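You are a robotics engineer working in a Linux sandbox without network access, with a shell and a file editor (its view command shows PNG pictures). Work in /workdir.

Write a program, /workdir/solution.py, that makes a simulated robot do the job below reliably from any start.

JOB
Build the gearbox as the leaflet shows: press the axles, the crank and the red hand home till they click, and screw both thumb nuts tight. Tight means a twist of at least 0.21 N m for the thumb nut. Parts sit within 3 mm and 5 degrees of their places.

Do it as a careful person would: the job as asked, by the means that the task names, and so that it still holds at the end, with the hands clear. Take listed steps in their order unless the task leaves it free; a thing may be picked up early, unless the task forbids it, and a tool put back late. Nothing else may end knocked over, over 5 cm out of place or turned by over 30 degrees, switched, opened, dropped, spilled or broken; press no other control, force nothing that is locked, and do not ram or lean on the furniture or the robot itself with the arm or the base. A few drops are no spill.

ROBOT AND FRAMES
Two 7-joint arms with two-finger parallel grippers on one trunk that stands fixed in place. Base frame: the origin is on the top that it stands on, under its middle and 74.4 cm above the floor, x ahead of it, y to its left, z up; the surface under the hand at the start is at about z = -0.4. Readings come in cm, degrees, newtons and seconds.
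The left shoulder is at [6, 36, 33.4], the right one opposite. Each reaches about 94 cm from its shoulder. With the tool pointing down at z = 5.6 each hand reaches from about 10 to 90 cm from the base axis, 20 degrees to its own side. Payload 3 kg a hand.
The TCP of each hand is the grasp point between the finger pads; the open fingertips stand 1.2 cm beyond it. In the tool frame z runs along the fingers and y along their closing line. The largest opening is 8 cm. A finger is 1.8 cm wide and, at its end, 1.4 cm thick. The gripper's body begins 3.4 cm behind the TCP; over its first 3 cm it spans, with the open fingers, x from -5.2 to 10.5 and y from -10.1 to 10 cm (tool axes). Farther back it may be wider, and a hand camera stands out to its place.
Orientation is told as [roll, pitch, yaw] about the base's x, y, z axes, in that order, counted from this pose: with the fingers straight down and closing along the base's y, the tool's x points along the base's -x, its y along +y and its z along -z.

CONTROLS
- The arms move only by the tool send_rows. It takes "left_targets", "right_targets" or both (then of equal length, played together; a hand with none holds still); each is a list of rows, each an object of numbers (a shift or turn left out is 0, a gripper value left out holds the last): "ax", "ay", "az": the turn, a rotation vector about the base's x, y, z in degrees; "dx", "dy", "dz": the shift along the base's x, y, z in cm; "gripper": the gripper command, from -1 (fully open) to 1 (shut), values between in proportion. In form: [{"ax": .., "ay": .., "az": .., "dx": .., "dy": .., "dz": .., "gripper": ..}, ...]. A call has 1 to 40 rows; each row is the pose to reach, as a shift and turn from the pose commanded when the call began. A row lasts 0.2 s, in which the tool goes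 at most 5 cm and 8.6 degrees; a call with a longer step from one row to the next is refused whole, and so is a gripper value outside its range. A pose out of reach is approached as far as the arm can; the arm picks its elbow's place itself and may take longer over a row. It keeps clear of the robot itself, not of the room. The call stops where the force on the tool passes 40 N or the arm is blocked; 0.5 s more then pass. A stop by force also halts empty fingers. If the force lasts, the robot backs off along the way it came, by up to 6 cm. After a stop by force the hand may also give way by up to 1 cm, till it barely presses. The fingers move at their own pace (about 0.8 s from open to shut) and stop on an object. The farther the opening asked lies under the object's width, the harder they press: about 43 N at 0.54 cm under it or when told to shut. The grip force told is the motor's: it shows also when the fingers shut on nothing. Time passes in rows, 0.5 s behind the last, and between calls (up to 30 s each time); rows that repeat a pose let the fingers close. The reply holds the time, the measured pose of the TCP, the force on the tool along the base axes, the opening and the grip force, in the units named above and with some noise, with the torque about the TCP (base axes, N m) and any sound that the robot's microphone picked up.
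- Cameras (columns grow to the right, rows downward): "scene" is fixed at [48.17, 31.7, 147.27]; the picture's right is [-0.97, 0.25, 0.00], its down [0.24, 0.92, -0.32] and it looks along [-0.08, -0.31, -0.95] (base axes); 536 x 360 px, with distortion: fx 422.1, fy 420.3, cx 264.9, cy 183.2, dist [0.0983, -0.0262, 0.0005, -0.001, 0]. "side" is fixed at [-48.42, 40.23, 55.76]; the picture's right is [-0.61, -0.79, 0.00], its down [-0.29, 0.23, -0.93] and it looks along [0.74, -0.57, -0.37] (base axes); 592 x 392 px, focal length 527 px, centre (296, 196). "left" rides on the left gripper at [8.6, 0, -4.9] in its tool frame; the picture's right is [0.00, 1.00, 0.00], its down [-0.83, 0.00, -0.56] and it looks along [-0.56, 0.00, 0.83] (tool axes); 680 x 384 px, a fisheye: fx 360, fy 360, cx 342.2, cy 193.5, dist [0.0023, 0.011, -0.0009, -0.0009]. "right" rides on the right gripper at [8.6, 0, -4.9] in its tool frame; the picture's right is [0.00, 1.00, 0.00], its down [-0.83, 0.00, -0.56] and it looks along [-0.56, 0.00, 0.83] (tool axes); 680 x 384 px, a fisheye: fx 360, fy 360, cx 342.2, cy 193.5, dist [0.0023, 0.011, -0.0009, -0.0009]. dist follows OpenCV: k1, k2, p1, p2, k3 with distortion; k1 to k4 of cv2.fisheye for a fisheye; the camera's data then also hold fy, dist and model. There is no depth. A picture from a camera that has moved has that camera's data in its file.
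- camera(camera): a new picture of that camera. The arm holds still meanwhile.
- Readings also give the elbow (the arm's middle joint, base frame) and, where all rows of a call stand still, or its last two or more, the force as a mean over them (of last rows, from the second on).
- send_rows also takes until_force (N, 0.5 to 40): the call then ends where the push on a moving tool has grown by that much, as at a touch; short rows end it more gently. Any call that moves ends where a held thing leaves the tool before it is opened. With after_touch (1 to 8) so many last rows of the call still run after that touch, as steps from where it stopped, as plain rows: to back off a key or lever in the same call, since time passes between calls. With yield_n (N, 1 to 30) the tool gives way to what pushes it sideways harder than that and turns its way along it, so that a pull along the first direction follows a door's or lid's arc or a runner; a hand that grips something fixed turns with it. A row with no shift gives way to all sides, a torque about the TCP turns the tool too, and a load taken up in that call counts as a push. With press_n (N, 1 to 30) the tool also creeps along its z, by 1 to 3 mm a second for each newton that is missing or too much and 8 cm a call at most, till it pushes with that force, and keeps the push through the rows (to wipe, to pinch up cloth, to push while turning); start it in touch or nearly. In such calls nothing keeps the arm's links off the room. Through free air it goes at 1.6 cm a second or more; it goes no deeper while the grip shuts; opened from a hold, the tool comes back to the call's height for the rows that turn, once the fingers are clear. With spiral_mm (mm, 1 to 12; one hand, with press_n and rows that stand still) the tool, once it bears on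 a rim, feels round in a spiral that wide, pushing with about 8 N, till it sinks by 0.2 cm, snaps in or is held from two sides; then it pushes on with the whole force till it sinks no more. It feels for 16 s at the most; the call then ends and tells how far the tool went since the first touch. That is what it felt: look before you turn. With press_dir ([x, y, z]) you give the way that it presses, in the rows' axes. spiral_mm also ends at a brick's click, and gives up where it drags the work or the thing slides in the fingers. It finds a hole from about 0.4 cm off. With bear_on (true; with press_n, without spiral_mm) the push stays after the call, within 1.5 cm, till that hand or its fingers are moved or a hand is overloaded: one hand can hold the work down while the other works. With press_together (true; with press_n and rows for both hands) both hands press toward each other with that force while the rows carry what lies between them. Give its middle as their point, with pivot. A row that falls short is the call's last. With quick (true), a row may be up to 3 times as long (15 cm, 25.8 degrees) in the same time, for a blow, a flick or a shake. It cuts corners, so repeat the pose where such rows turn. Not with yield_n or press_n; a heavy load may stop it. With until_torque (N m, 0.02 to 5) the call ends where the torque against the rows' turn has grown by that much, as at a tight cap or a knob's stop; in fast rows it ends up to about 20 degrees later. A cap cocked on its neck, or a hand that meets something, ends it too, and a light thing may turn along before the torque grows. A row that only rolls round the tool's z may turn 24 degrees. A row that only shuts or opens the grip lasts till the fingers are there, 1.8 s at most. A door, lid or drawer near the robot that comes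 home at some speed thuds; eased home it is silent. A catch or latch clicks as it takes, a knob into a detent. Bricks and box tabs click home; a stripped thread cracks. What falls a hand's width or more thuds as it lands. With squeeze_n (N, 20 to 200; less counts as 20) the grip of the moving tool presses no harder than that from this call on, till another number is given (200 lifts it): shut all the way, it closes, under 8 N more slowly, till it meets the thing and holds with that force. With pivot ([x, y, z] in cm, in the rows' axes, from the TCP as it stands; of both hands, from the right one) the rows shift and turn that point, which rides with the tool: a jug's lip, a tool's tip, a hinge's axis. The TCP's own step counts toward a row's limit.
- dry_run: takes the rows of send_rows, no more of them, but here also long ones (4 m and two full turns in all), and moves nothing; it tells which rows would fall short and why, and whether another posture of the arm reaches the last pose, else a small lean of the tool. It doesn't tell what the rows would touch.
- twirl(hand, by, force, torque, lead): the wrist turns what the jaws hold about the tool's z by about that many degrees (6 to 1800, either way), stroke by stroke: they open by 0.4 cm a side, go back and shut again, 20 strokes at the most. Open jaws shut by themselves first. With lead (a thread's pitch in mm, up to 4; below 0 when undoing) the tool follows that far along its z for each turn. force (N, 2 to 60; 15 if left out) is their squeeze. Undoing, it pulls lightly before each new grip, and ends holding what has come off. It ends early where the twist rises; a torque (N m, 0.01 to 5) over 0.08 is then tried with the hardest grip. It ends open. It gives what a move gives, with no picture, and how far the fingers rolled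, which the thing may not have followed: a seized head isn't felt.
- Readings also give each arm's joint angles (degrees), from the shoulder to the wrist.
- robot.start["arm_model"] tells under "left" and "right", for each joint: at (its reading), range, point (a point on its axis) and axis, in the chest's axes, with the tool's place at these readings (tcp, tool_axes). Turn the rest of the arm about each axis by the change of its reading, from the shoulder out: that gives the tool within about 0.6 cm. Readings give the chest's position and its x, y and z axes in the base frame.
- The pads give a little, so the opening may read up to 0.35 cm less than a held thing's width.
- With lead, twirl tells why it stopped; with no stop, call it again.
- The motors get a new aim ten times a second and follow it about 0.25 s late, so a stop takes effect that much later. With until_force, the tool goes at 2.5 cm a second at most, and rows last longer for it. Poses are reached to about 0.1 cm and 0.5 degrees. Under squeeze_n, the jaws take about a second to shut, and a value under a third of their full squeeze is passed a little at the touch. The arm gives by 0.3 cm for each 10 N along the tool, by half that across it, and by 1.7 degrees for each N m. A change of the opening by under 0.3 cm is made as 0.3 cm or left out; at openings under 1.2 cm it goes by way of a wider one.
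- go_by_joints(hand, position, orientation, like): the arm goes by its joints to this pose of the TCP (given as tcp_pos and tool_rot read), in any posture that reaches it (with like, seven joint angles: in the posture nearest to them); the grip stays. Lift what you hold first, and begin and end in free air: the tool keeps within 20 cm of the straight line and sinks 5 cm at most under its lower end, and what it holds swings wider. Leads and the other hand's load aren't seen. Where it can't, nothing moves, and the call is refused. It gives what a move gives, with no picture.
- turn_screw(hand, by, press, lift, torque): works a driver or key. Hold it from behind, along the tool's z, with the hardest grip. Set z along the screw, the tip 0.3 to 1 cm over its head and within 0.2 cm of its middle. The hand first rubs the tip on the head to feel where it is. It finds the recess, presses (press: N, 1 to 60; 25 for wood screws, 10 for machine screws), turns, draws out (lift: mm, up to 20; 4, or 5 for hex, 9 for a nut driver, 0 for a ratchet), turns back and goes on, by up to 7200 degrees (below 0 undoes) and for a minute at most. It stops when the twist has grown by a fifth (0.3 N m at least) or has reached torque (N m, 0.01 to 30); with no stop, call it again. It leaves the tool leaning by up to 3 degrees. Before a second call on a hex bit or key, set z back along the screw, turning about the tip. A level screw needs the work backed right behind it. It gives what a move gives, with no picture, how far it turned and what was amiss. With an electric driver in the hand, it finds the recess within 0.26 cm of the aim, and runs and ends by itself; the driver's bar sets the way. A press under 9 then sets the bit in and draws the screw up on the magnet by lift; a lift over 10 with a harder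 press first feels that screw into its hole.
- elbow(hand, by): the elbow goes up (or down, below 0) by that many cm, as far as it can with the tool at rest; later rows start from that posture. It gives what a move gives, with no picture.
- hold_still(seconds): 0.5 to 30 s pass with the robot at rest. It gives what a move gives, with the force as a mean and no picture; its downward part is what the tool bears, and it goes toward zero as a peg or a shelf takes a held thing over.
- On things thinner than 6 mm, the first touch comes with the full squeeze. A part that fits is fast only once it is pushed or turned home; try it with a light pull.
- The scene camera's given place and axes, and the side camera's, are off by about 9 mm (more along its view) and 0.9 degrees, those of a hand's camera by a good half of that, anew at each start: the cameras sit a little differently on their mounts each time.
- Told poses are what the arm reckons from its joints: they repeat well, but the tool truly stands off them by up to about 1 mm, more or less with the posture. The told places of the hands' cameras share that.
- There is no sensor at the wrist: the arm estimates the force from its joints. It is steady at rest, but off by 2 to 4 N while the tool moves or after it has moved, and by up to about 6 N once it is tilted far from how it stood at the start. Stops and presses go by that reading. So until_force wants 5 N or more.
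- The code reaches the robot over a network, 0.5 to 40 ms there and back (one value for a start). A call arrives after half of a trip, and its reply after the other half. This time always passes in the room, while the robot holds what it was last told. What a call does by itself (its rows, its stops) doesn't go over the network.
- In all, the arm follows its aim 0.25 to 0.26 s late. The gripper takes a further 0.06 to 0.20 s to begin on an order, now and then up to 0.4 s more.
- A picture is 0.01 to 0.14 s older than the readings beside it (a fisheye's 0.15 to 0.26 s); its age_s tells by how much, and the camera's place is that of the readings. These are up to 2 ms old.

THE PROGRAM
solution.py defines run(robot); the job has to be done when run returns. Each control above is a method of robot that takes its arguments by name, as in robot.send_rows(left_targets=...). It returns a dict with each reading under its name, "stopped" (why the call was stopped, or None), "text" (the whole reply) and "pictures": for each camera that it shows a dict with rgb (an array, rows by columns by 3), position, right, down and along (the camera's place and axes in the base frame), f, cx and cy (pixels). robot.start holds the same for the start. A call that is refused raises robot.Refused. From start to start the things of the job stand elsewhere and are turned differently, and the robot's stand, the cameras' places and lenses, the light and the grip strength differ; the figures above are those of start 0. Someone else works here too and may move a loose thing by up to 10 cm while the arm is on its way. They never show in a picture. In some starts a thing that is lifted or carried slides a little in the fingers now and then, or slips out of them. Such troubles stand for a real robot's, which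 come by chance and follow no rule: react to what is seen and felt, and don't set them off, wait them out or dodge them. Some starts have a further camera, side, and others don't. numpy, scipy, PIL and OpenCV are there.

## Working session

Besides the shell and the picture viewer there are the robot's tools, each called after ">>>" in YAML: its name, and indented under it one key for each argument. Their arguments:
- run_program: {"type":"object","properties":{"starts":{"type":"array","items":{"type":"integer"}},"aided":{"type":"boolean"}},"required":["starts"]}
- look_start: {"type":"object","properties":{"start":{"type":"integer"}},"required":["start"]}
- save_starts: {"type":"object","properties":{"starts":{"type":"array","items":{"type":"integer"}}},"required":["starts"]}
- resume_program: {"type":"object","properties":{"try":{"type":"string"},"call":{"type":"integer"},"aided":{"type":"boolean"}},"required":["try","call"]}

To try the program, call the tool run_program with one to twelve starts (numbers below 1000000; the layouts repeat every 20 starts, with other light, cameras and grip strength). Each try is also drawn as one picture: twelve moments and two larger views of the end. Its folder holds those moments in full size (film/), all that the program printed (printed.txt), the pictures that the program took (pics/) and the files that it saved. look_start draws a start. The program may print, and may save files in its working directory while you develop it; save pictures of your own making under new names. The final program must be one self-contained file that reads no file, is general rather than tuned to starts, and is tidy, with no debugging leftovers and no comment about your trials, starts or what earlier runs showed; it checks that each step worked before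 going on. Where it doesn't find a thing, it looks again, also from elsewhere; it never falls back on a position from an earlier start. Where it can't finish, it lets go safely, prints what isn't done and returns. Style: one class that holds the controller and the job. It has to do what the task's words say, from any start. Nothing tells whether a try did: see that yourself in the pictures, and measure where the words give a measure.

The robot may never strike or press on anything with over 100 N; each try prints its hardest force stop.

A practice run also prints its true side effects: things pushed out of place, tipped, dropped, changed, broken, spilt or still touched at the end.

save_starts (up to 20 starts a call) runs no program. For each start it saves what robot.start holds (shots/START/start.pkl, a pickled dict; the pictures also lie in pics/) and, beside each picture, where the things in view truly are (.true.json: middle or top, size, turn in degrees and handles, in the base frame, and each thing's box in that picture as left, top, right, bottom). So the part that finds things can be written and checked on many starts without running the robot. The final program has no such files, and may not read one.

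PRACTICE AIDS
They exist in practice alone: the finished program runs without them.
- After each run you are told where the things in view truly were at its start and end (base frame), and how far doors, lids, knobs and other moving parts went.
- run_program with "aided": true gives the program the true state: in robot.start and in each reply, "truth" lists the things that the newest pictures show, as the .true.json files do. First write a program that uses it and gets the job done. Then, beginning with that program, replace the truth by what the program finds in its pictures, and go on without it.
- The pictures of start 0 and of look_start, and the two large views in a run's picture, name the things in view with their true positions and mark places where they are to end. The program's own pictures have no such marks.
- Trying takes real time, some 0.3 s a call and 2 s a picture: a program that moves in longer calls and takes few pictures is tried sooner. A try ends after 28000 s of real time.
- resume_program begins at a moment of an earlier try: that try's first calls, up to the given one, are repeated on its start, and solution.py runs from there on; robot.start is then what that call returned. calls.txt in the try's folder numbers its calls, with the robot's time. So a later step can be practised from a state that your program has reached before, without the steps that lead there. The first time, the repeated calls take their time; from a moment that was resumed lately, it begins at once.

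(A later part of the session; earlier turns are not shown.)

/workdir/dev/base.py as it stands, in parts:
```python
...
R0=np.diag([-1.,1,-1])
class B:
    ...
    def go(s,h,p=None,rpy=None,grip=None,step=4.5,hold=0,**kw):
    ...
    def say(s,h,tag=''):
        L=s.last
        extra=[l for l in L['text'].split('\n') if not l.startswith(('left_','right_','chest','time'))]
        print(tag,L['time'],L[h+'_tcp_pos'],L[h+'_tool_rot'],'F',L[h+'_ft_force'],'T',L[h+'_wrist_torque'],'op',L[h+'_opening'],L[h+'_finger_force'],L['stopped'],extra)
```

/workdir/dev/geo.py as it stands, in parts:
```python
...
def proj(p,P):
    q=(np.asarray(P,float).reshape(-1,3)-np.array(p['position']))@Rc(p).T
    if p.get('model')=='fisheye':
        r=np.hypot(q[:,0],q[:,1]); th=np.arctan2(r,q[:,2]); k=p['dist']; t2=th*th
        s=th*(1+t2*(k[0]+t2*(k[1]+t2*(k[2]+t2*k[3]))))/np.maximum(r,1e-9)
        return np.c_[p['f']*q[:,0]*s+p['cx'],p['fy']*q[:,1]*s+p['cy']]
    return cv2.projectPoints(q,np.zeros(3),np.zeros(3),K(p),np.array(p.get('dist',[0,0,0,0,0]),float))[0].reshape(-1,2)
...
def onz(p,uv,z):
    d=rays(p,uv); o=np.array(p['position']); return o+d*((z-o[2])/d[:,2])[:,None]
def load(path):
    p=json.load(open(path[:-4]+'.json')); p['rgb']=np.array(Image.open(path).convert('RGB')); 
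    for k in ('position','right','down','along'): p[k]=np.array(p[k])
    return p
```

View /workdir/v/leaf0.png

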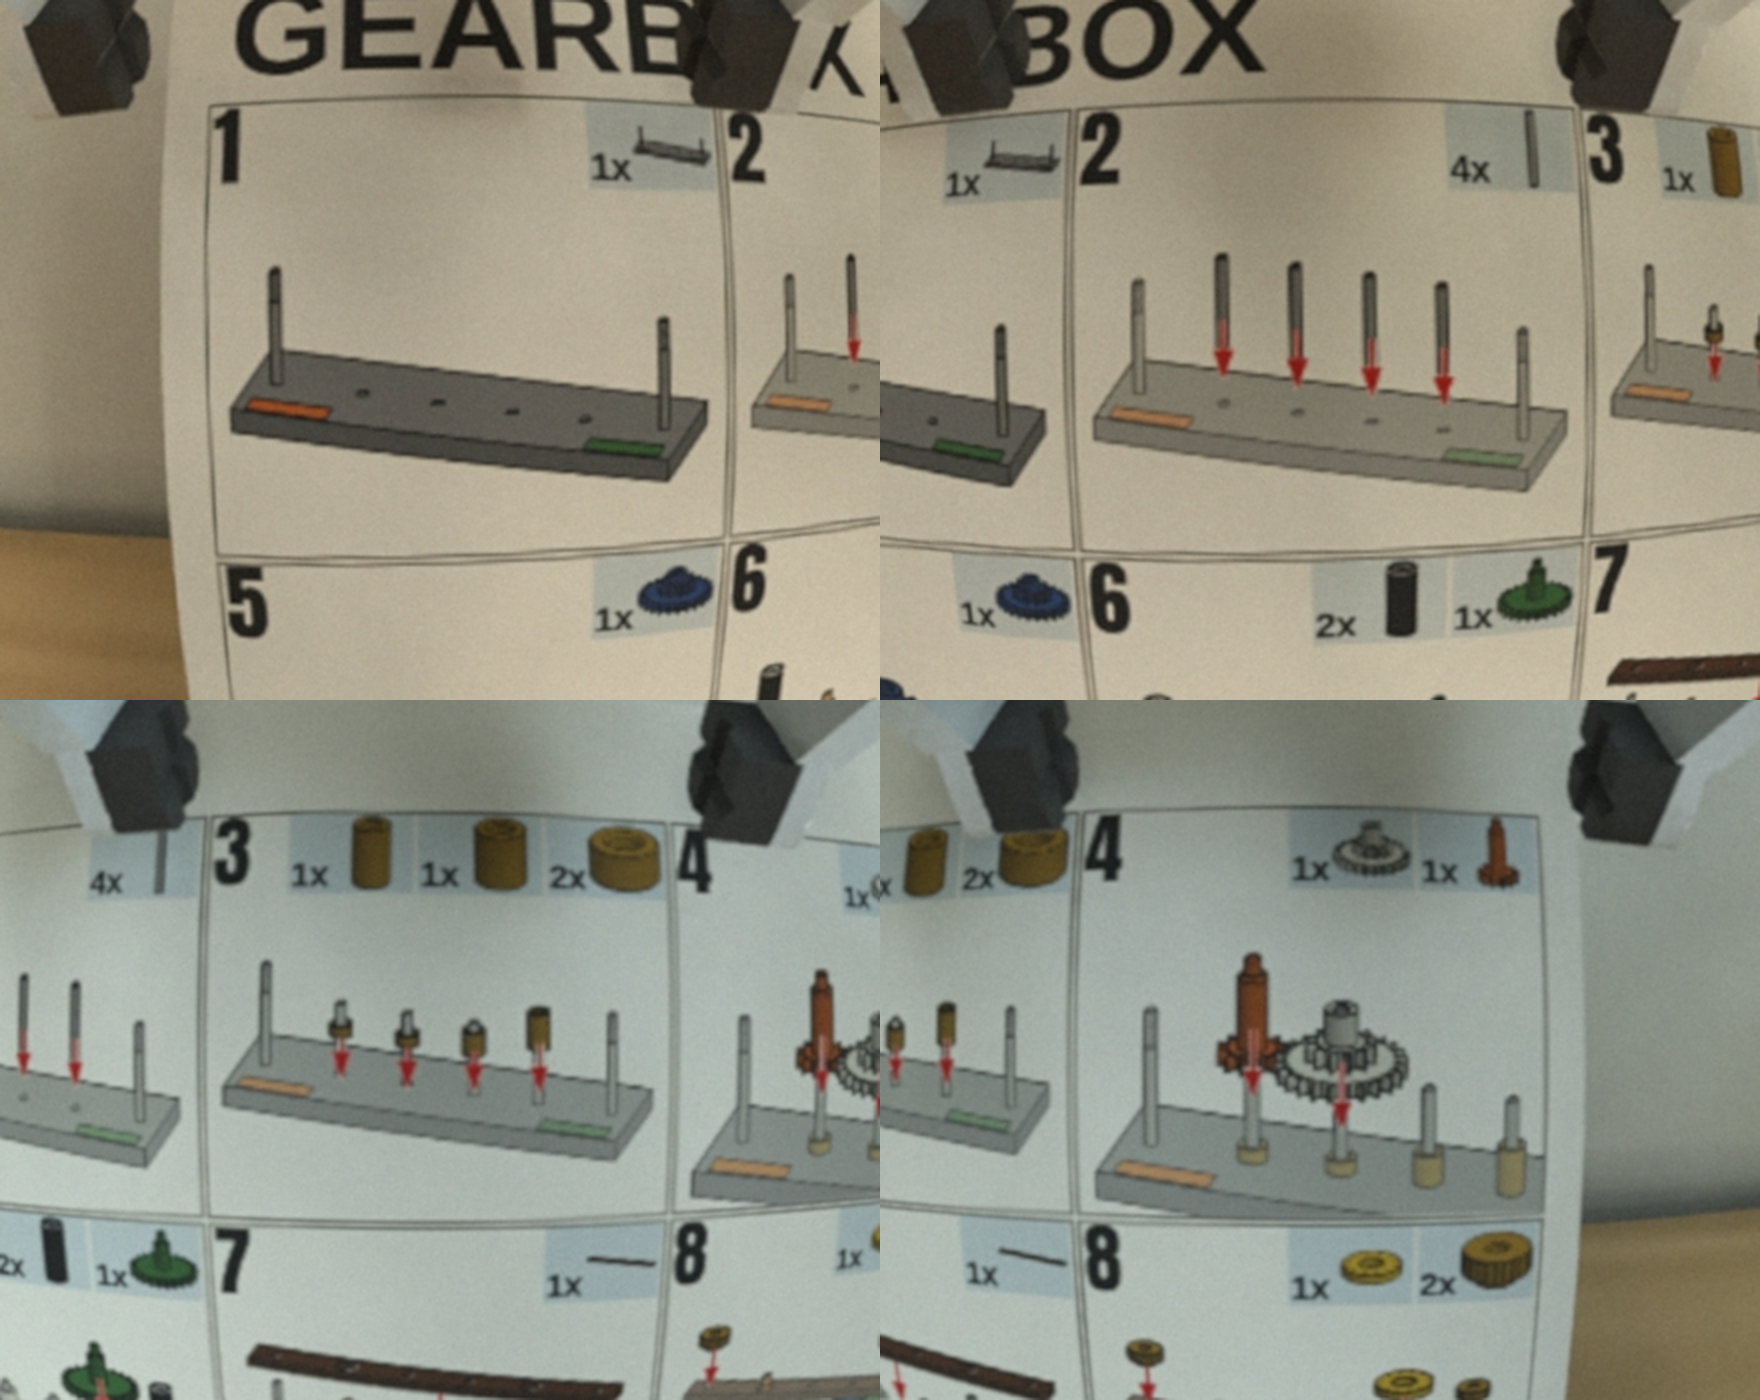

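View /workdir/v/leaf1.png

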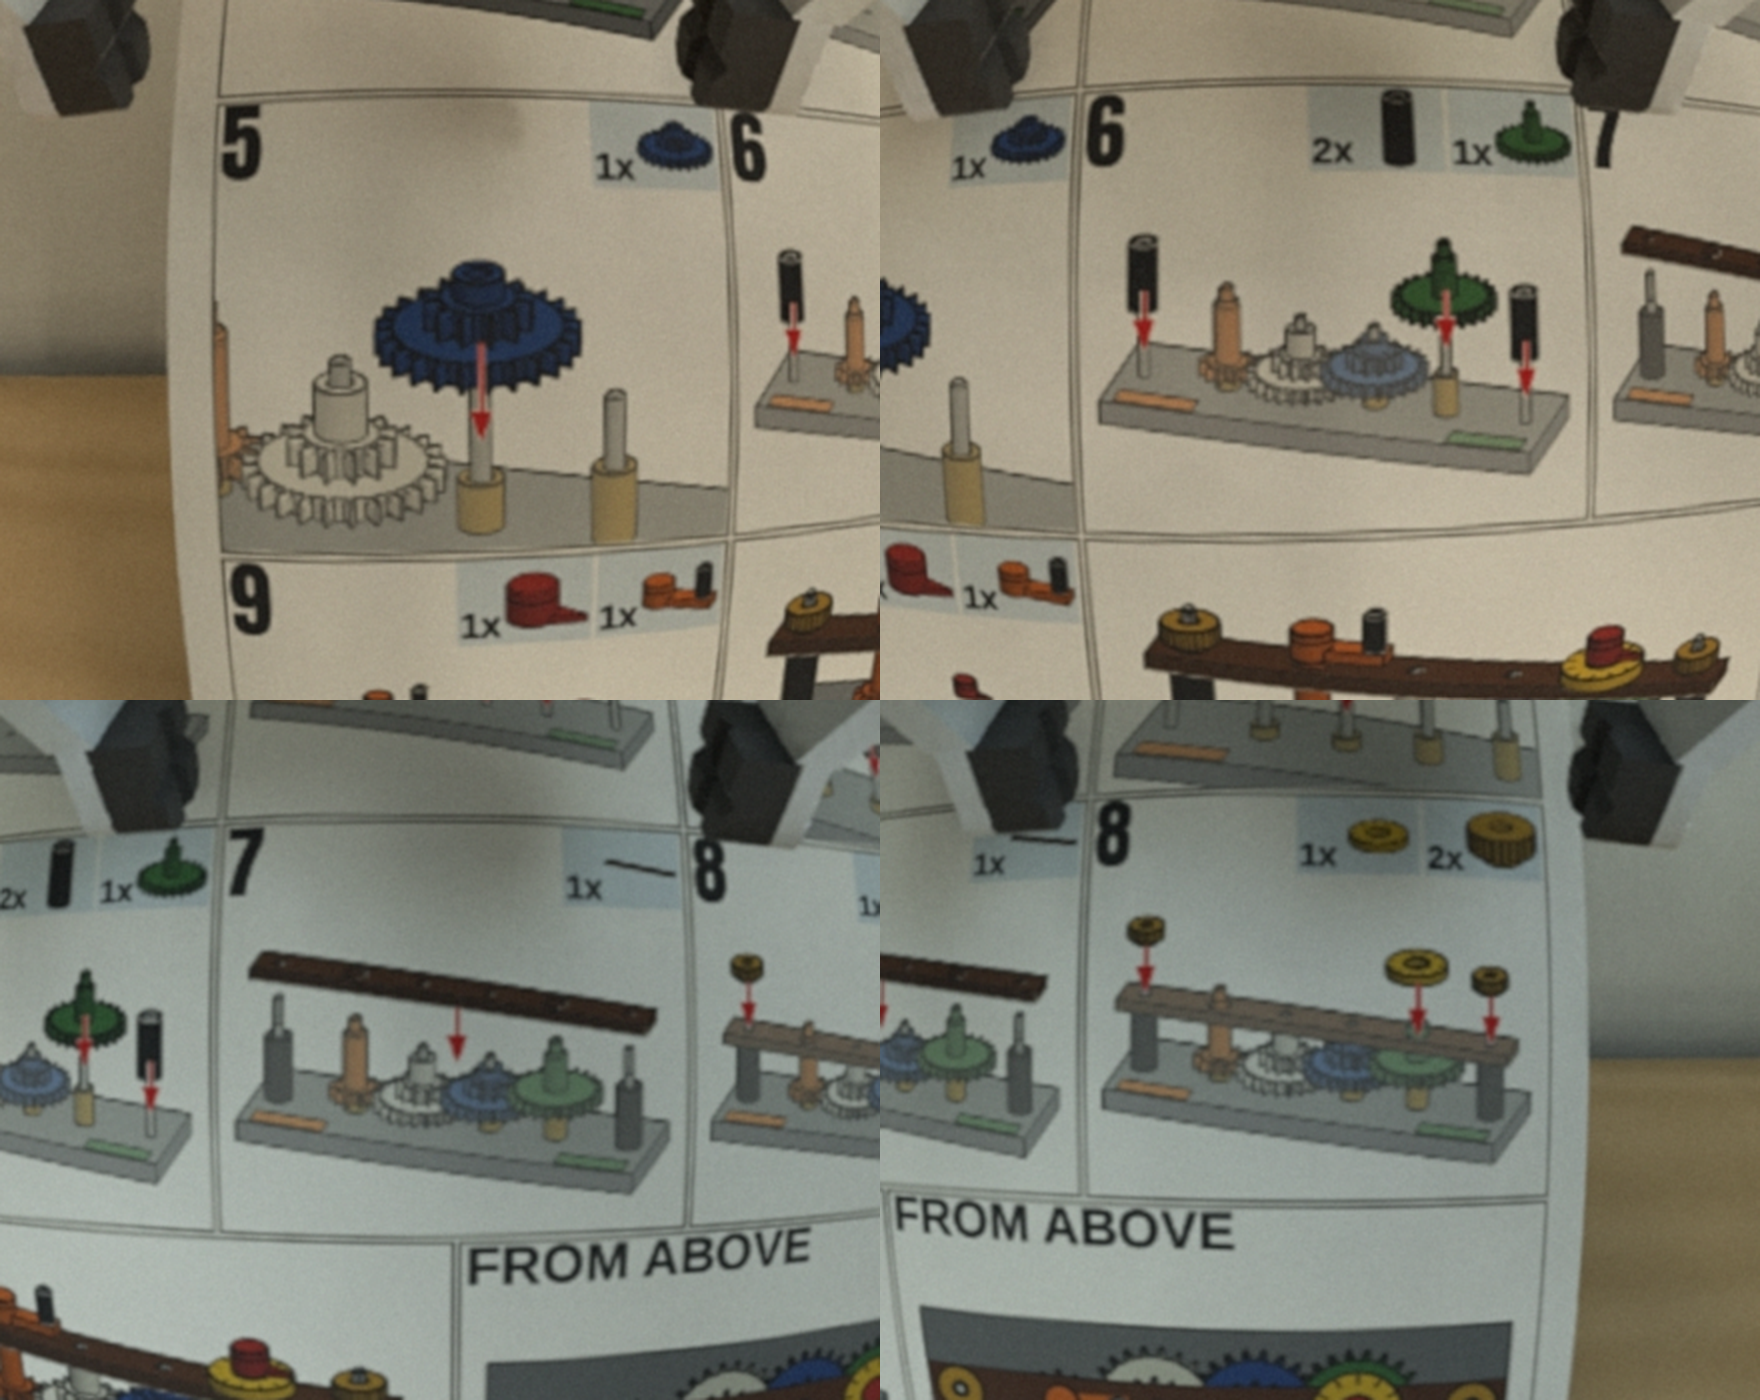

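View /workdir/v/leaf2.png

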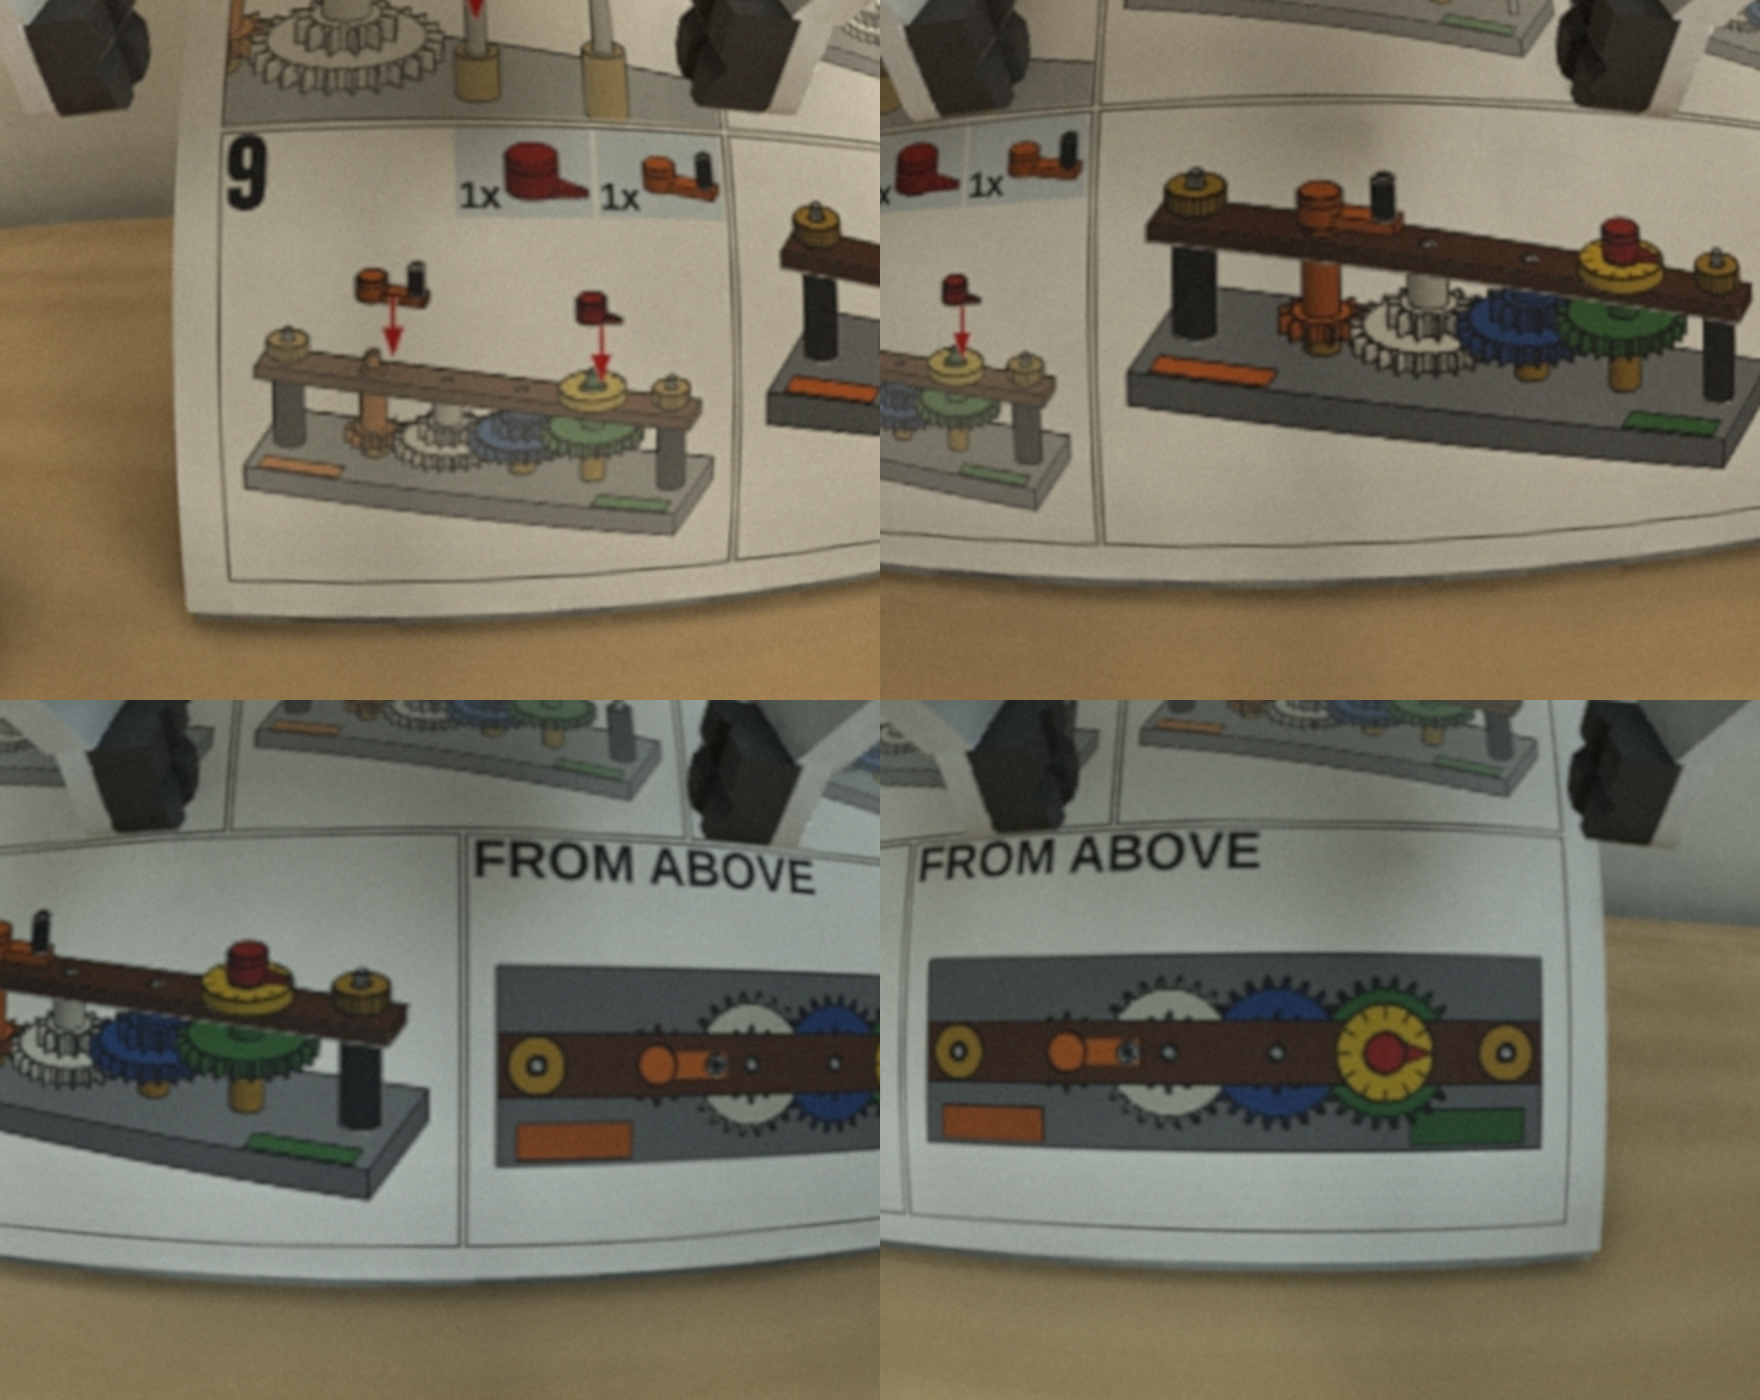

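```bash
cd /workdir; python3 - <<'E'
import sys; sys.path.insert(0,'dev')
from geo import *
sc=load('shots/3/pics/000_scene.png')
T={ (t['name'],i):t for i,t in enumerate(json.load(open('shots/3/pics/000_scene.true.json'))['things'])}
for k,t in T.items(): print(k,t['centre'],proj(sc,t['centre']).round(0),t.get('box'))
print(onz(sc,[(106,150),(133,173),(228,278),(212,301),(352,183),(176,280),(66,168)],1.0))
E
```

```text
('gearbox base', 0) [30.6, 15.5, 5.4] [[206. 215.]] [136, 177, 278, 269]
('short brass collar', 1) [27.1, -5.3, 0.5] [[281. 270.]] [276, 266, 284, 274]
('short brass collar', 2) [31.8, -12.1, 0.5] [[316. 264.]] [311, 261, 319, 269]
('medium brass collar', 3) [15.0, 15.3, 1.0] [[177. 280.]] [172, 276, 181, 285]
('tall brass collar', 4) [35.9, -34.9, 1.6] [[418. 289.]] [411, 283, 424, 294]
('input pinion', 5) [52.6, 29.9, 3.4] [[197. 123.]] [190, 115, 205, 137]
('double gear', 6) [40.0, -13.2, 2.1] [[334. 234.]] [316, 220, 349, 252]
('double gear', 7) [7.1, 52.0, 1.6] [[ 18. 246.]] None
('output gear', 8) [46.1, -24.4, 2.6] [[389. 230.]] [369, 217, 402, 249]
('pillar sleeve', 9) [48.9, 46.9, 2.6] [[133. 112.]] [125, 103, 138, 121]
('pillar sleeve', 10) [38.9, 13.7, 2.6] [[230. 193.]] [223, 185, 234, 201]
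('wooden bridge', 11) [43.9, 19.5, 0.5] [[219. 171.]] [158, 141, 280, 204]
('scale ring', 12) [54.8, -12.8, 0.4] [[354. 184.]] [342, 174, 362, 194]
('steel axle', 13) [27.1, 50.5, 4.3] [[ 70. 172.]] [62, 165, 74, 177]
('steel axle', 14) [27.2, 46.5, 4.3] [[ 85. 178.]] [77, 171, 89, 183]
('steel axle', 15) [27.4, 42.5, 4.3] [[100. 184.]] [92, 177, 103, 189]
[[ 36.8789396   47.9704321    1.        ]
 [ 34.12674797  38.47912581   1.        ]
 [ 20.26297279   5.01876822   1.        ]
 [ 14.160139     5.95249235   1.        ]
 [ 54.57554682 -12.36331915   1.        ]
 [ 14.9495129   15.58627729   1.        ]
 [ 28.4208753   54.08414758   1.        ]]
```

>>> look_start:
  start: 3

```text
time: 0.0
left_tcp_pos: [60.36, 28.42, 31.75]
left_tool_rot: [-0.1, -0.1, 0.1]
left_ft_force: [0.0, 0.0, 0.0]
left_wrist_torque: [0.0, 0.0, 0.0]
left_opening: 8.0
left_finger_force: 0.0
left_joint angles: [4.5, 0.9, 3.4, 119.7, 0.0, 59.3, 8.1]
left_elbow: [14.7, 34.79, 64.91]
right_tcp_pos: [57.35, -25.42, 35.08]
right_tool_rot: [0.0, 0.0, 0.0]
right_ft_force: [0.0, 0.0, 0.0]
right_wrist_torque: [0.0, 0.0, 0.0]
right_opening: 8.0
right_finger_force: 0.1
right_joint angles: [5.2, -4.8, 6.3, 121.3, 0.6, 63.4, 11.2]
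right_elbow: [11.39, -34.59, 65.59]
chest position: [-0.01, -0.0, 33.39]
chest axes: [[1.0, 0.0, 0.0], [0.0, 1.0, 0.0], [0.0, 0.0, 1.0]]
pictures: runs/003_start3/pics/000_scene.png, runs/003_start3/pics/000_right.png, runs/003_start3/pics/000_left.png, runs/003_start3/pics/000_side.png
```

```bash
cd /workdir; cat >> dev/base.py <<'E'
    def view(s,h,tgt,dist,rpy):
        R=Rot.from_euler('xyz',rpy,degrees=True).as_matrix()@R0
        cam=np.array(tgt,float)-R@np.array([-0.56,0,0.83])*dist
        s.go(h,cam-R@np.array([8.6,0,-4.9]),rpy,hold=2); s.say(h)
        return s.r.camera(camera=h)['pictures'][h]
    def up(s,h,z=18):
        p=s.p[h].copy(); p[2]=z; s.go(h,p)
E
cat dev/base.py > solution.py; cat >> solution.py <<'E'
def run(robot):
    b=B(robot)
    h='left'
    b.go(h,[45,30,25])
    for t in ([52.6,29.9,5.5],[37,46.5,2.5],[34.1,38.5,3],[27.2,48.5,7],[30.6,30.5,9],[48.9,46.9,5]):
        b.go(h,[t[0],t[1],20]); b.view(h,t,15,[0,0,0]); b.up(h); 
    b.view(h,[52.6,29.9,6.9],13,[0,33,0]); b.up(h)
    b.view(h,[30.6,15.5,2],25,[0,33,0])
    b.view(h,[43.9,19.5,1],25,[0,33,0])
    b.go(h,[35,40,30],[0,0,0])
    h='right'
    for t in ([46.1,-24.4,4],[54.8,-12.8,1],[40,-13.2,3],[35.9,-34.9,2],[31.8,-12.1,1],[20.3,5,1.5]):
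        b.go(h,[t[0],t[1],20]); b.view(h,t,14,[0,0,0]); b.up(h); 
    b.go(h,[40,-24,20])
    b.view(h,[46.1,-24.4,5.3],13,[0,33,0]); b.up(h)
    b.view(h,[40,-13.2,4.3],13,[0,33,0]); b.up(h)
E
cat > dev/mont.py <<'E'
import sys,glob
from PIL import Image, ImageDraw
def mont(fs,out,crop=None,scale=1,cols=3,rot=True):
    ims=[]
    for f in fs:
        im=Image.open(f).convert('RGB')
        if crop: im=im.crop(crop)
        if rot and ('left' in f or 'right' in f): im=im.rotate(180)
        im=im.resize((int(im.width*scale),int(im.height*scale)),Image.LANCZOS)
        ImageDraw.Draw(im).text((3,3),f.split('/')[-1],fill=(255,255,0))
        ims.append(im)
    w=max(i.width for i in ims);h=max(i.height for i in ims)
    W=Image.new('RGB',(w*min(cols,len(ims)),h*((len(ims)+cols-1)//cols)))
    for i,im in enumerate(ims): W.paste(im,((i%cols)*w,(i//cols)*h))
    W.save(out)
E
```

```text
(no output)
```

>>> run_program:
  starts: [3]
  aided: true

```text
start 3: the program ran to its end; ended at 64 s after 64 calls; force stops 0; side effects: none; picture: runs/004_start3/film.png
truly, at the start (base frame, cm): gearbox base middle [30.6, 15.5, 5.4], turned -90.0 degrees; short brass collar middle [27.1, -5.3, 0.5], turned 91.0 degrees; short brass collar middle [31.8, -12.1, 0.5], turned -19.0 degrees; medium brass collar middle [15.0, 15.3, 1.0], turned 174.0 degrees; tall brass collar middle [35.9, -34.9, 1.6], turned -66.0 degrees; input pinion middle [52.6, 29.9, 3.4], turned -142.0 degrees; double gear middle [40.0, -13.2, 2.1], turned 19.0 degrees; double gear middle [7.1, 52.0, 1.6], turned -153.0 degrees; output gear middle [46.1, -24.4, 2.6], turned 13.0 degrees; pillar sleeve middle [48.9, 46.9, 2.6], turned 0.0 degrees; pillar sleeve middle [38.9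, 13.7, 2.6], turned -69.0 degrees; wooden bridge middle [43.9, 19.5, 0.5], turned -91.0 degrees; scale ring middle [54.8, -12.8, 0.4], turned 128.0 degrees; steel axle middle [27.1, 50.5, 4.3], turned -177.0 degrees; steel axle middle [27.2, 46.5, 4.3], turned -177.0 degrees; steel axle middle [27.4, 42.5, 4.3], turned -177.0 degrees
truly, at the end (base frame, cm): gearbox base middle [30.6, 15.5, 5.4], turned -90.0 degrees; short brass collar middle [27.1, -5.3, 0.5], turned 91.0 degrees; short brass collar middle [31.8, -12.1, 0.5], turned -19.0 degrees; medium brass collar middle [15.0, 15.3, 1.0], turned 174.0 degrees; tall brass collar middle [35.9, -34.9, 1.6], turned -66.0 degrees; input pinion middle [52.6, 29.9, 3.4], turned -142.0 degrees; double gear middle [40.0, -13.2, 2.1], turned 19.0 degrees; double gear middle [7.1, 52.0, 1.6], turned -153.0 degrees; output gear middle [46.1, -24.4, 2.6], turned 13.0 degrees; pillar sleeve middle [48.9, 46.9, 2.6], turned 0.0 degrees; pillar sleeve middle [38.9, 13.7, 2.6], turned -69.0 degrees; wooden bridge middle [43.9, 19.5, 0.5], turned -91.0 degrees; scale ring middle [54.8, -12.8, 0.4], turned 128.0 degrees; steel axle middle [27.1, 50.5, 4.3], turned -177.0 degrees; steel axle middle [27.2, 46.5, 4.3], turned -177.0 degrees; steel axle middle [27.4, 42.5, 4.3], turned -177.0 degrees
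can: row 1 (row 1: the arm would meet the robot's body; short by 4.3 cm and 0.0 degrees)", "left joints allow a turn about the tool's z of: [0.0, -90.0]"]
 19.0 [31.63, 42.11, 18.71] [-0.1, 0.0, 0.1] F [0.1, 1.3, -0.2] T [-0.04, -0.04, -0.08] op 8.0 0.1 None ["left hand out of reach, approached as far as the arm can: row 1 (row 1: the arm would meet the robot's body; short by 3.9 cm and 0.0 degrees)", "left joints allow a turn about the tool's z of: [0.0, -90.0]"]
 22.5 [49.1, 46.91, 12.51] [-0.1, 0.0, 0.1] F [-0.5, 1.2, 0.6] T [-0.17, -0.09, -0.1] op 8.0 0.0 None ["left joints allow a turn about the tool's z of: [240.0, -120.0]"]
 25.3 [56.93, 29.92, 11.07] [0.1, 33.0, 0.1] F [0.4, 0.8, -0.3] T [-0.1, 0.2, -0.2] op 8.0 0.1 None ["left joints allow a turn about the tool's z of: [260.0, -100.0]"]
 28.3 [34.65, 15.54, 18.21] [0.1, 33.0, 0.1] F [0.9, 0.5, -0.7] T [0.2, 0.28, -0.06] op 8.0 0.1 None ["left joints allow a turn about the tool's z of: [290.0, -90.0]"]
 30.1 [47.96, 19.5, 17.21] [0.1, 33.0, 0.0] F [0.5, 0.8, -1.3] T [-0.23, 0.07, -0.2] op 8.0 0.0 None ["left joints allow a turn about the tool's z of: [270.0, -90.0]"]
 35.0 [46.81, -24.5, 10.73] [0.0, 0.0, 0.0] F [0.8, 1.1, 0.4] T [-0.19, 0.17, 0.17] op 8.0 0.0 None ["right joints allow a turn about the tool's z of: [100.0, -230.0]"]
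 38.8 [55.49, -12.85, 7.72] [0.0, 0.0, 0.0] F [-0.6, 0.1, 0.7] T [-0.04, 0.13, 0.02] op 8.0 0.0 None ["right joints allow a turn about the tool's z of: [130.0, -270.0]"]
 42.7 [40.73, -13.17, 9.69] [0.0, 0.0, 0.0] F [-0.3, 0.2, -0.3] T [-0.04, 0.09, 0.09] op 8.0 0.2 None ["right joints allow a turn about the tool's z of: [80.0, -290.0]"]
 46.7 [36.64, -34.87, 8.74] [0.0, 0.0, 0.0] F [-1.0, -0.2, 0.6] T [-0.13, -0.11, 0.01] op 8.0 0.0 None ["right joints allow a turn about the tool's z of: [120.0, -220.0]"]
 51.0 [32.58, -12.14, 7.75] [0.0, 0.0, 0.0] F [0.9, -0.9, 0.4] T [0.15, 0.13, 0.03] op 8.0 0.1 None ["right joints allow a turn about the tool's z of: [70.0, -300.0]"]
 55.5 [21.08, 4.98, 8.26] [0.0, 0.0, 0.0] F [0.9, 0.5, 1.3] T [-0.07, 0.05, -0.05] op 8.0 0.0 None ["right joints allow a turn about the tool's z of: [40.0, -330.0]"]
 60.6 [50.42, -24.39, 9.46] [0.2, 32.9, 0.0] F [0.3, -0.4, 0.4] T [-0.09, 0.11, 0.0] op 8.0 0.2 None ["right joints allow a turn about the tool's z of: [120.0, -260.0]"]
 63.2 [44.31, -13.18, 8.51] [0.0, 33.0, -0.2] F [0.5, 1.2, 0.5] T [-0.25, 0.07, 0.15] op 8.0 0.2 None ["right joints allow a turn about the tool's z of: [110.0, -270.0]"]
```

```bash
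cd /workdir; head -5 runs/004_start3/printed.txt | cut -c1-400; python3 -c "
import sys; sys.path.insert(0,'dev')
from mont import *
fs=[f for f in sorted(glob.glob('runs/004_start3/pics/*.png')) if '/000' not in f]
mont(fs[:9],'v/a.png',None,1,3)
mont(fs[9:]+[fs[6]],'v/b.png',(200,70,480,310),2.4,3)
"
```

```text
 5.3 [52.72, 29.93, 13.11] [-0.1, -0.1, 0.2] F [0.0, 0.2, 0.5] T [0.13, 0.0, 0.01] op 8.0 0.0 None ["left joints allow a turn about the tool's z of: [220.0, -110.0]"]
 10.3 [37.11, 46.52, 9.99] [0.0, -0.1, 0.2] F [-0.3, 0.9, -0.1] T [-0.09, -0.05, -0.05] op 8.0 0.0 None ["left joints allow a turn about the tool's z of: [200.0, -140.0]"]
 14.2 [34.32, 38.51, 10.52] [-0.1, -0.1, 0.2] F [0.0, 1.1, 0.4] T [-0.04, -0.07, -0.11] op 8.0 0.0 None ["left joints allow a turn about the tool's z of: [20.0, -90.0]"]
 16.8 [31.64, 42.26, 18.73] [-0.1, -0.1, 0.1] F [0.3, 0.7, -0.4] T [0.0, -0.08, -0.05] op 8.0 0.1 None ["left hand out of reach, approached as far as the arm can: row 1 (row 1: the arm would meet the robot's body; short by 4.3 cm and 0.0 degrees)", "left joints allow a turn about the tool's z of: [0.0, -90.0]"]
 19.0 [31.63, 42.11, 18.71] [-0.1, 0.0, 0.1] F [0.1, 1.3, -0.2] T [-0.04, -0.04, -0.08] op 8.0 0.1 None ["left hand out of reach, approached as far as the arm can: row 1 (row 1: the arm would meet the robot's body; short by 3.9 cm and 0.0 degrees)", "left joints allow a turn about the tool's z of: [0.0, -90.0]"]
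```

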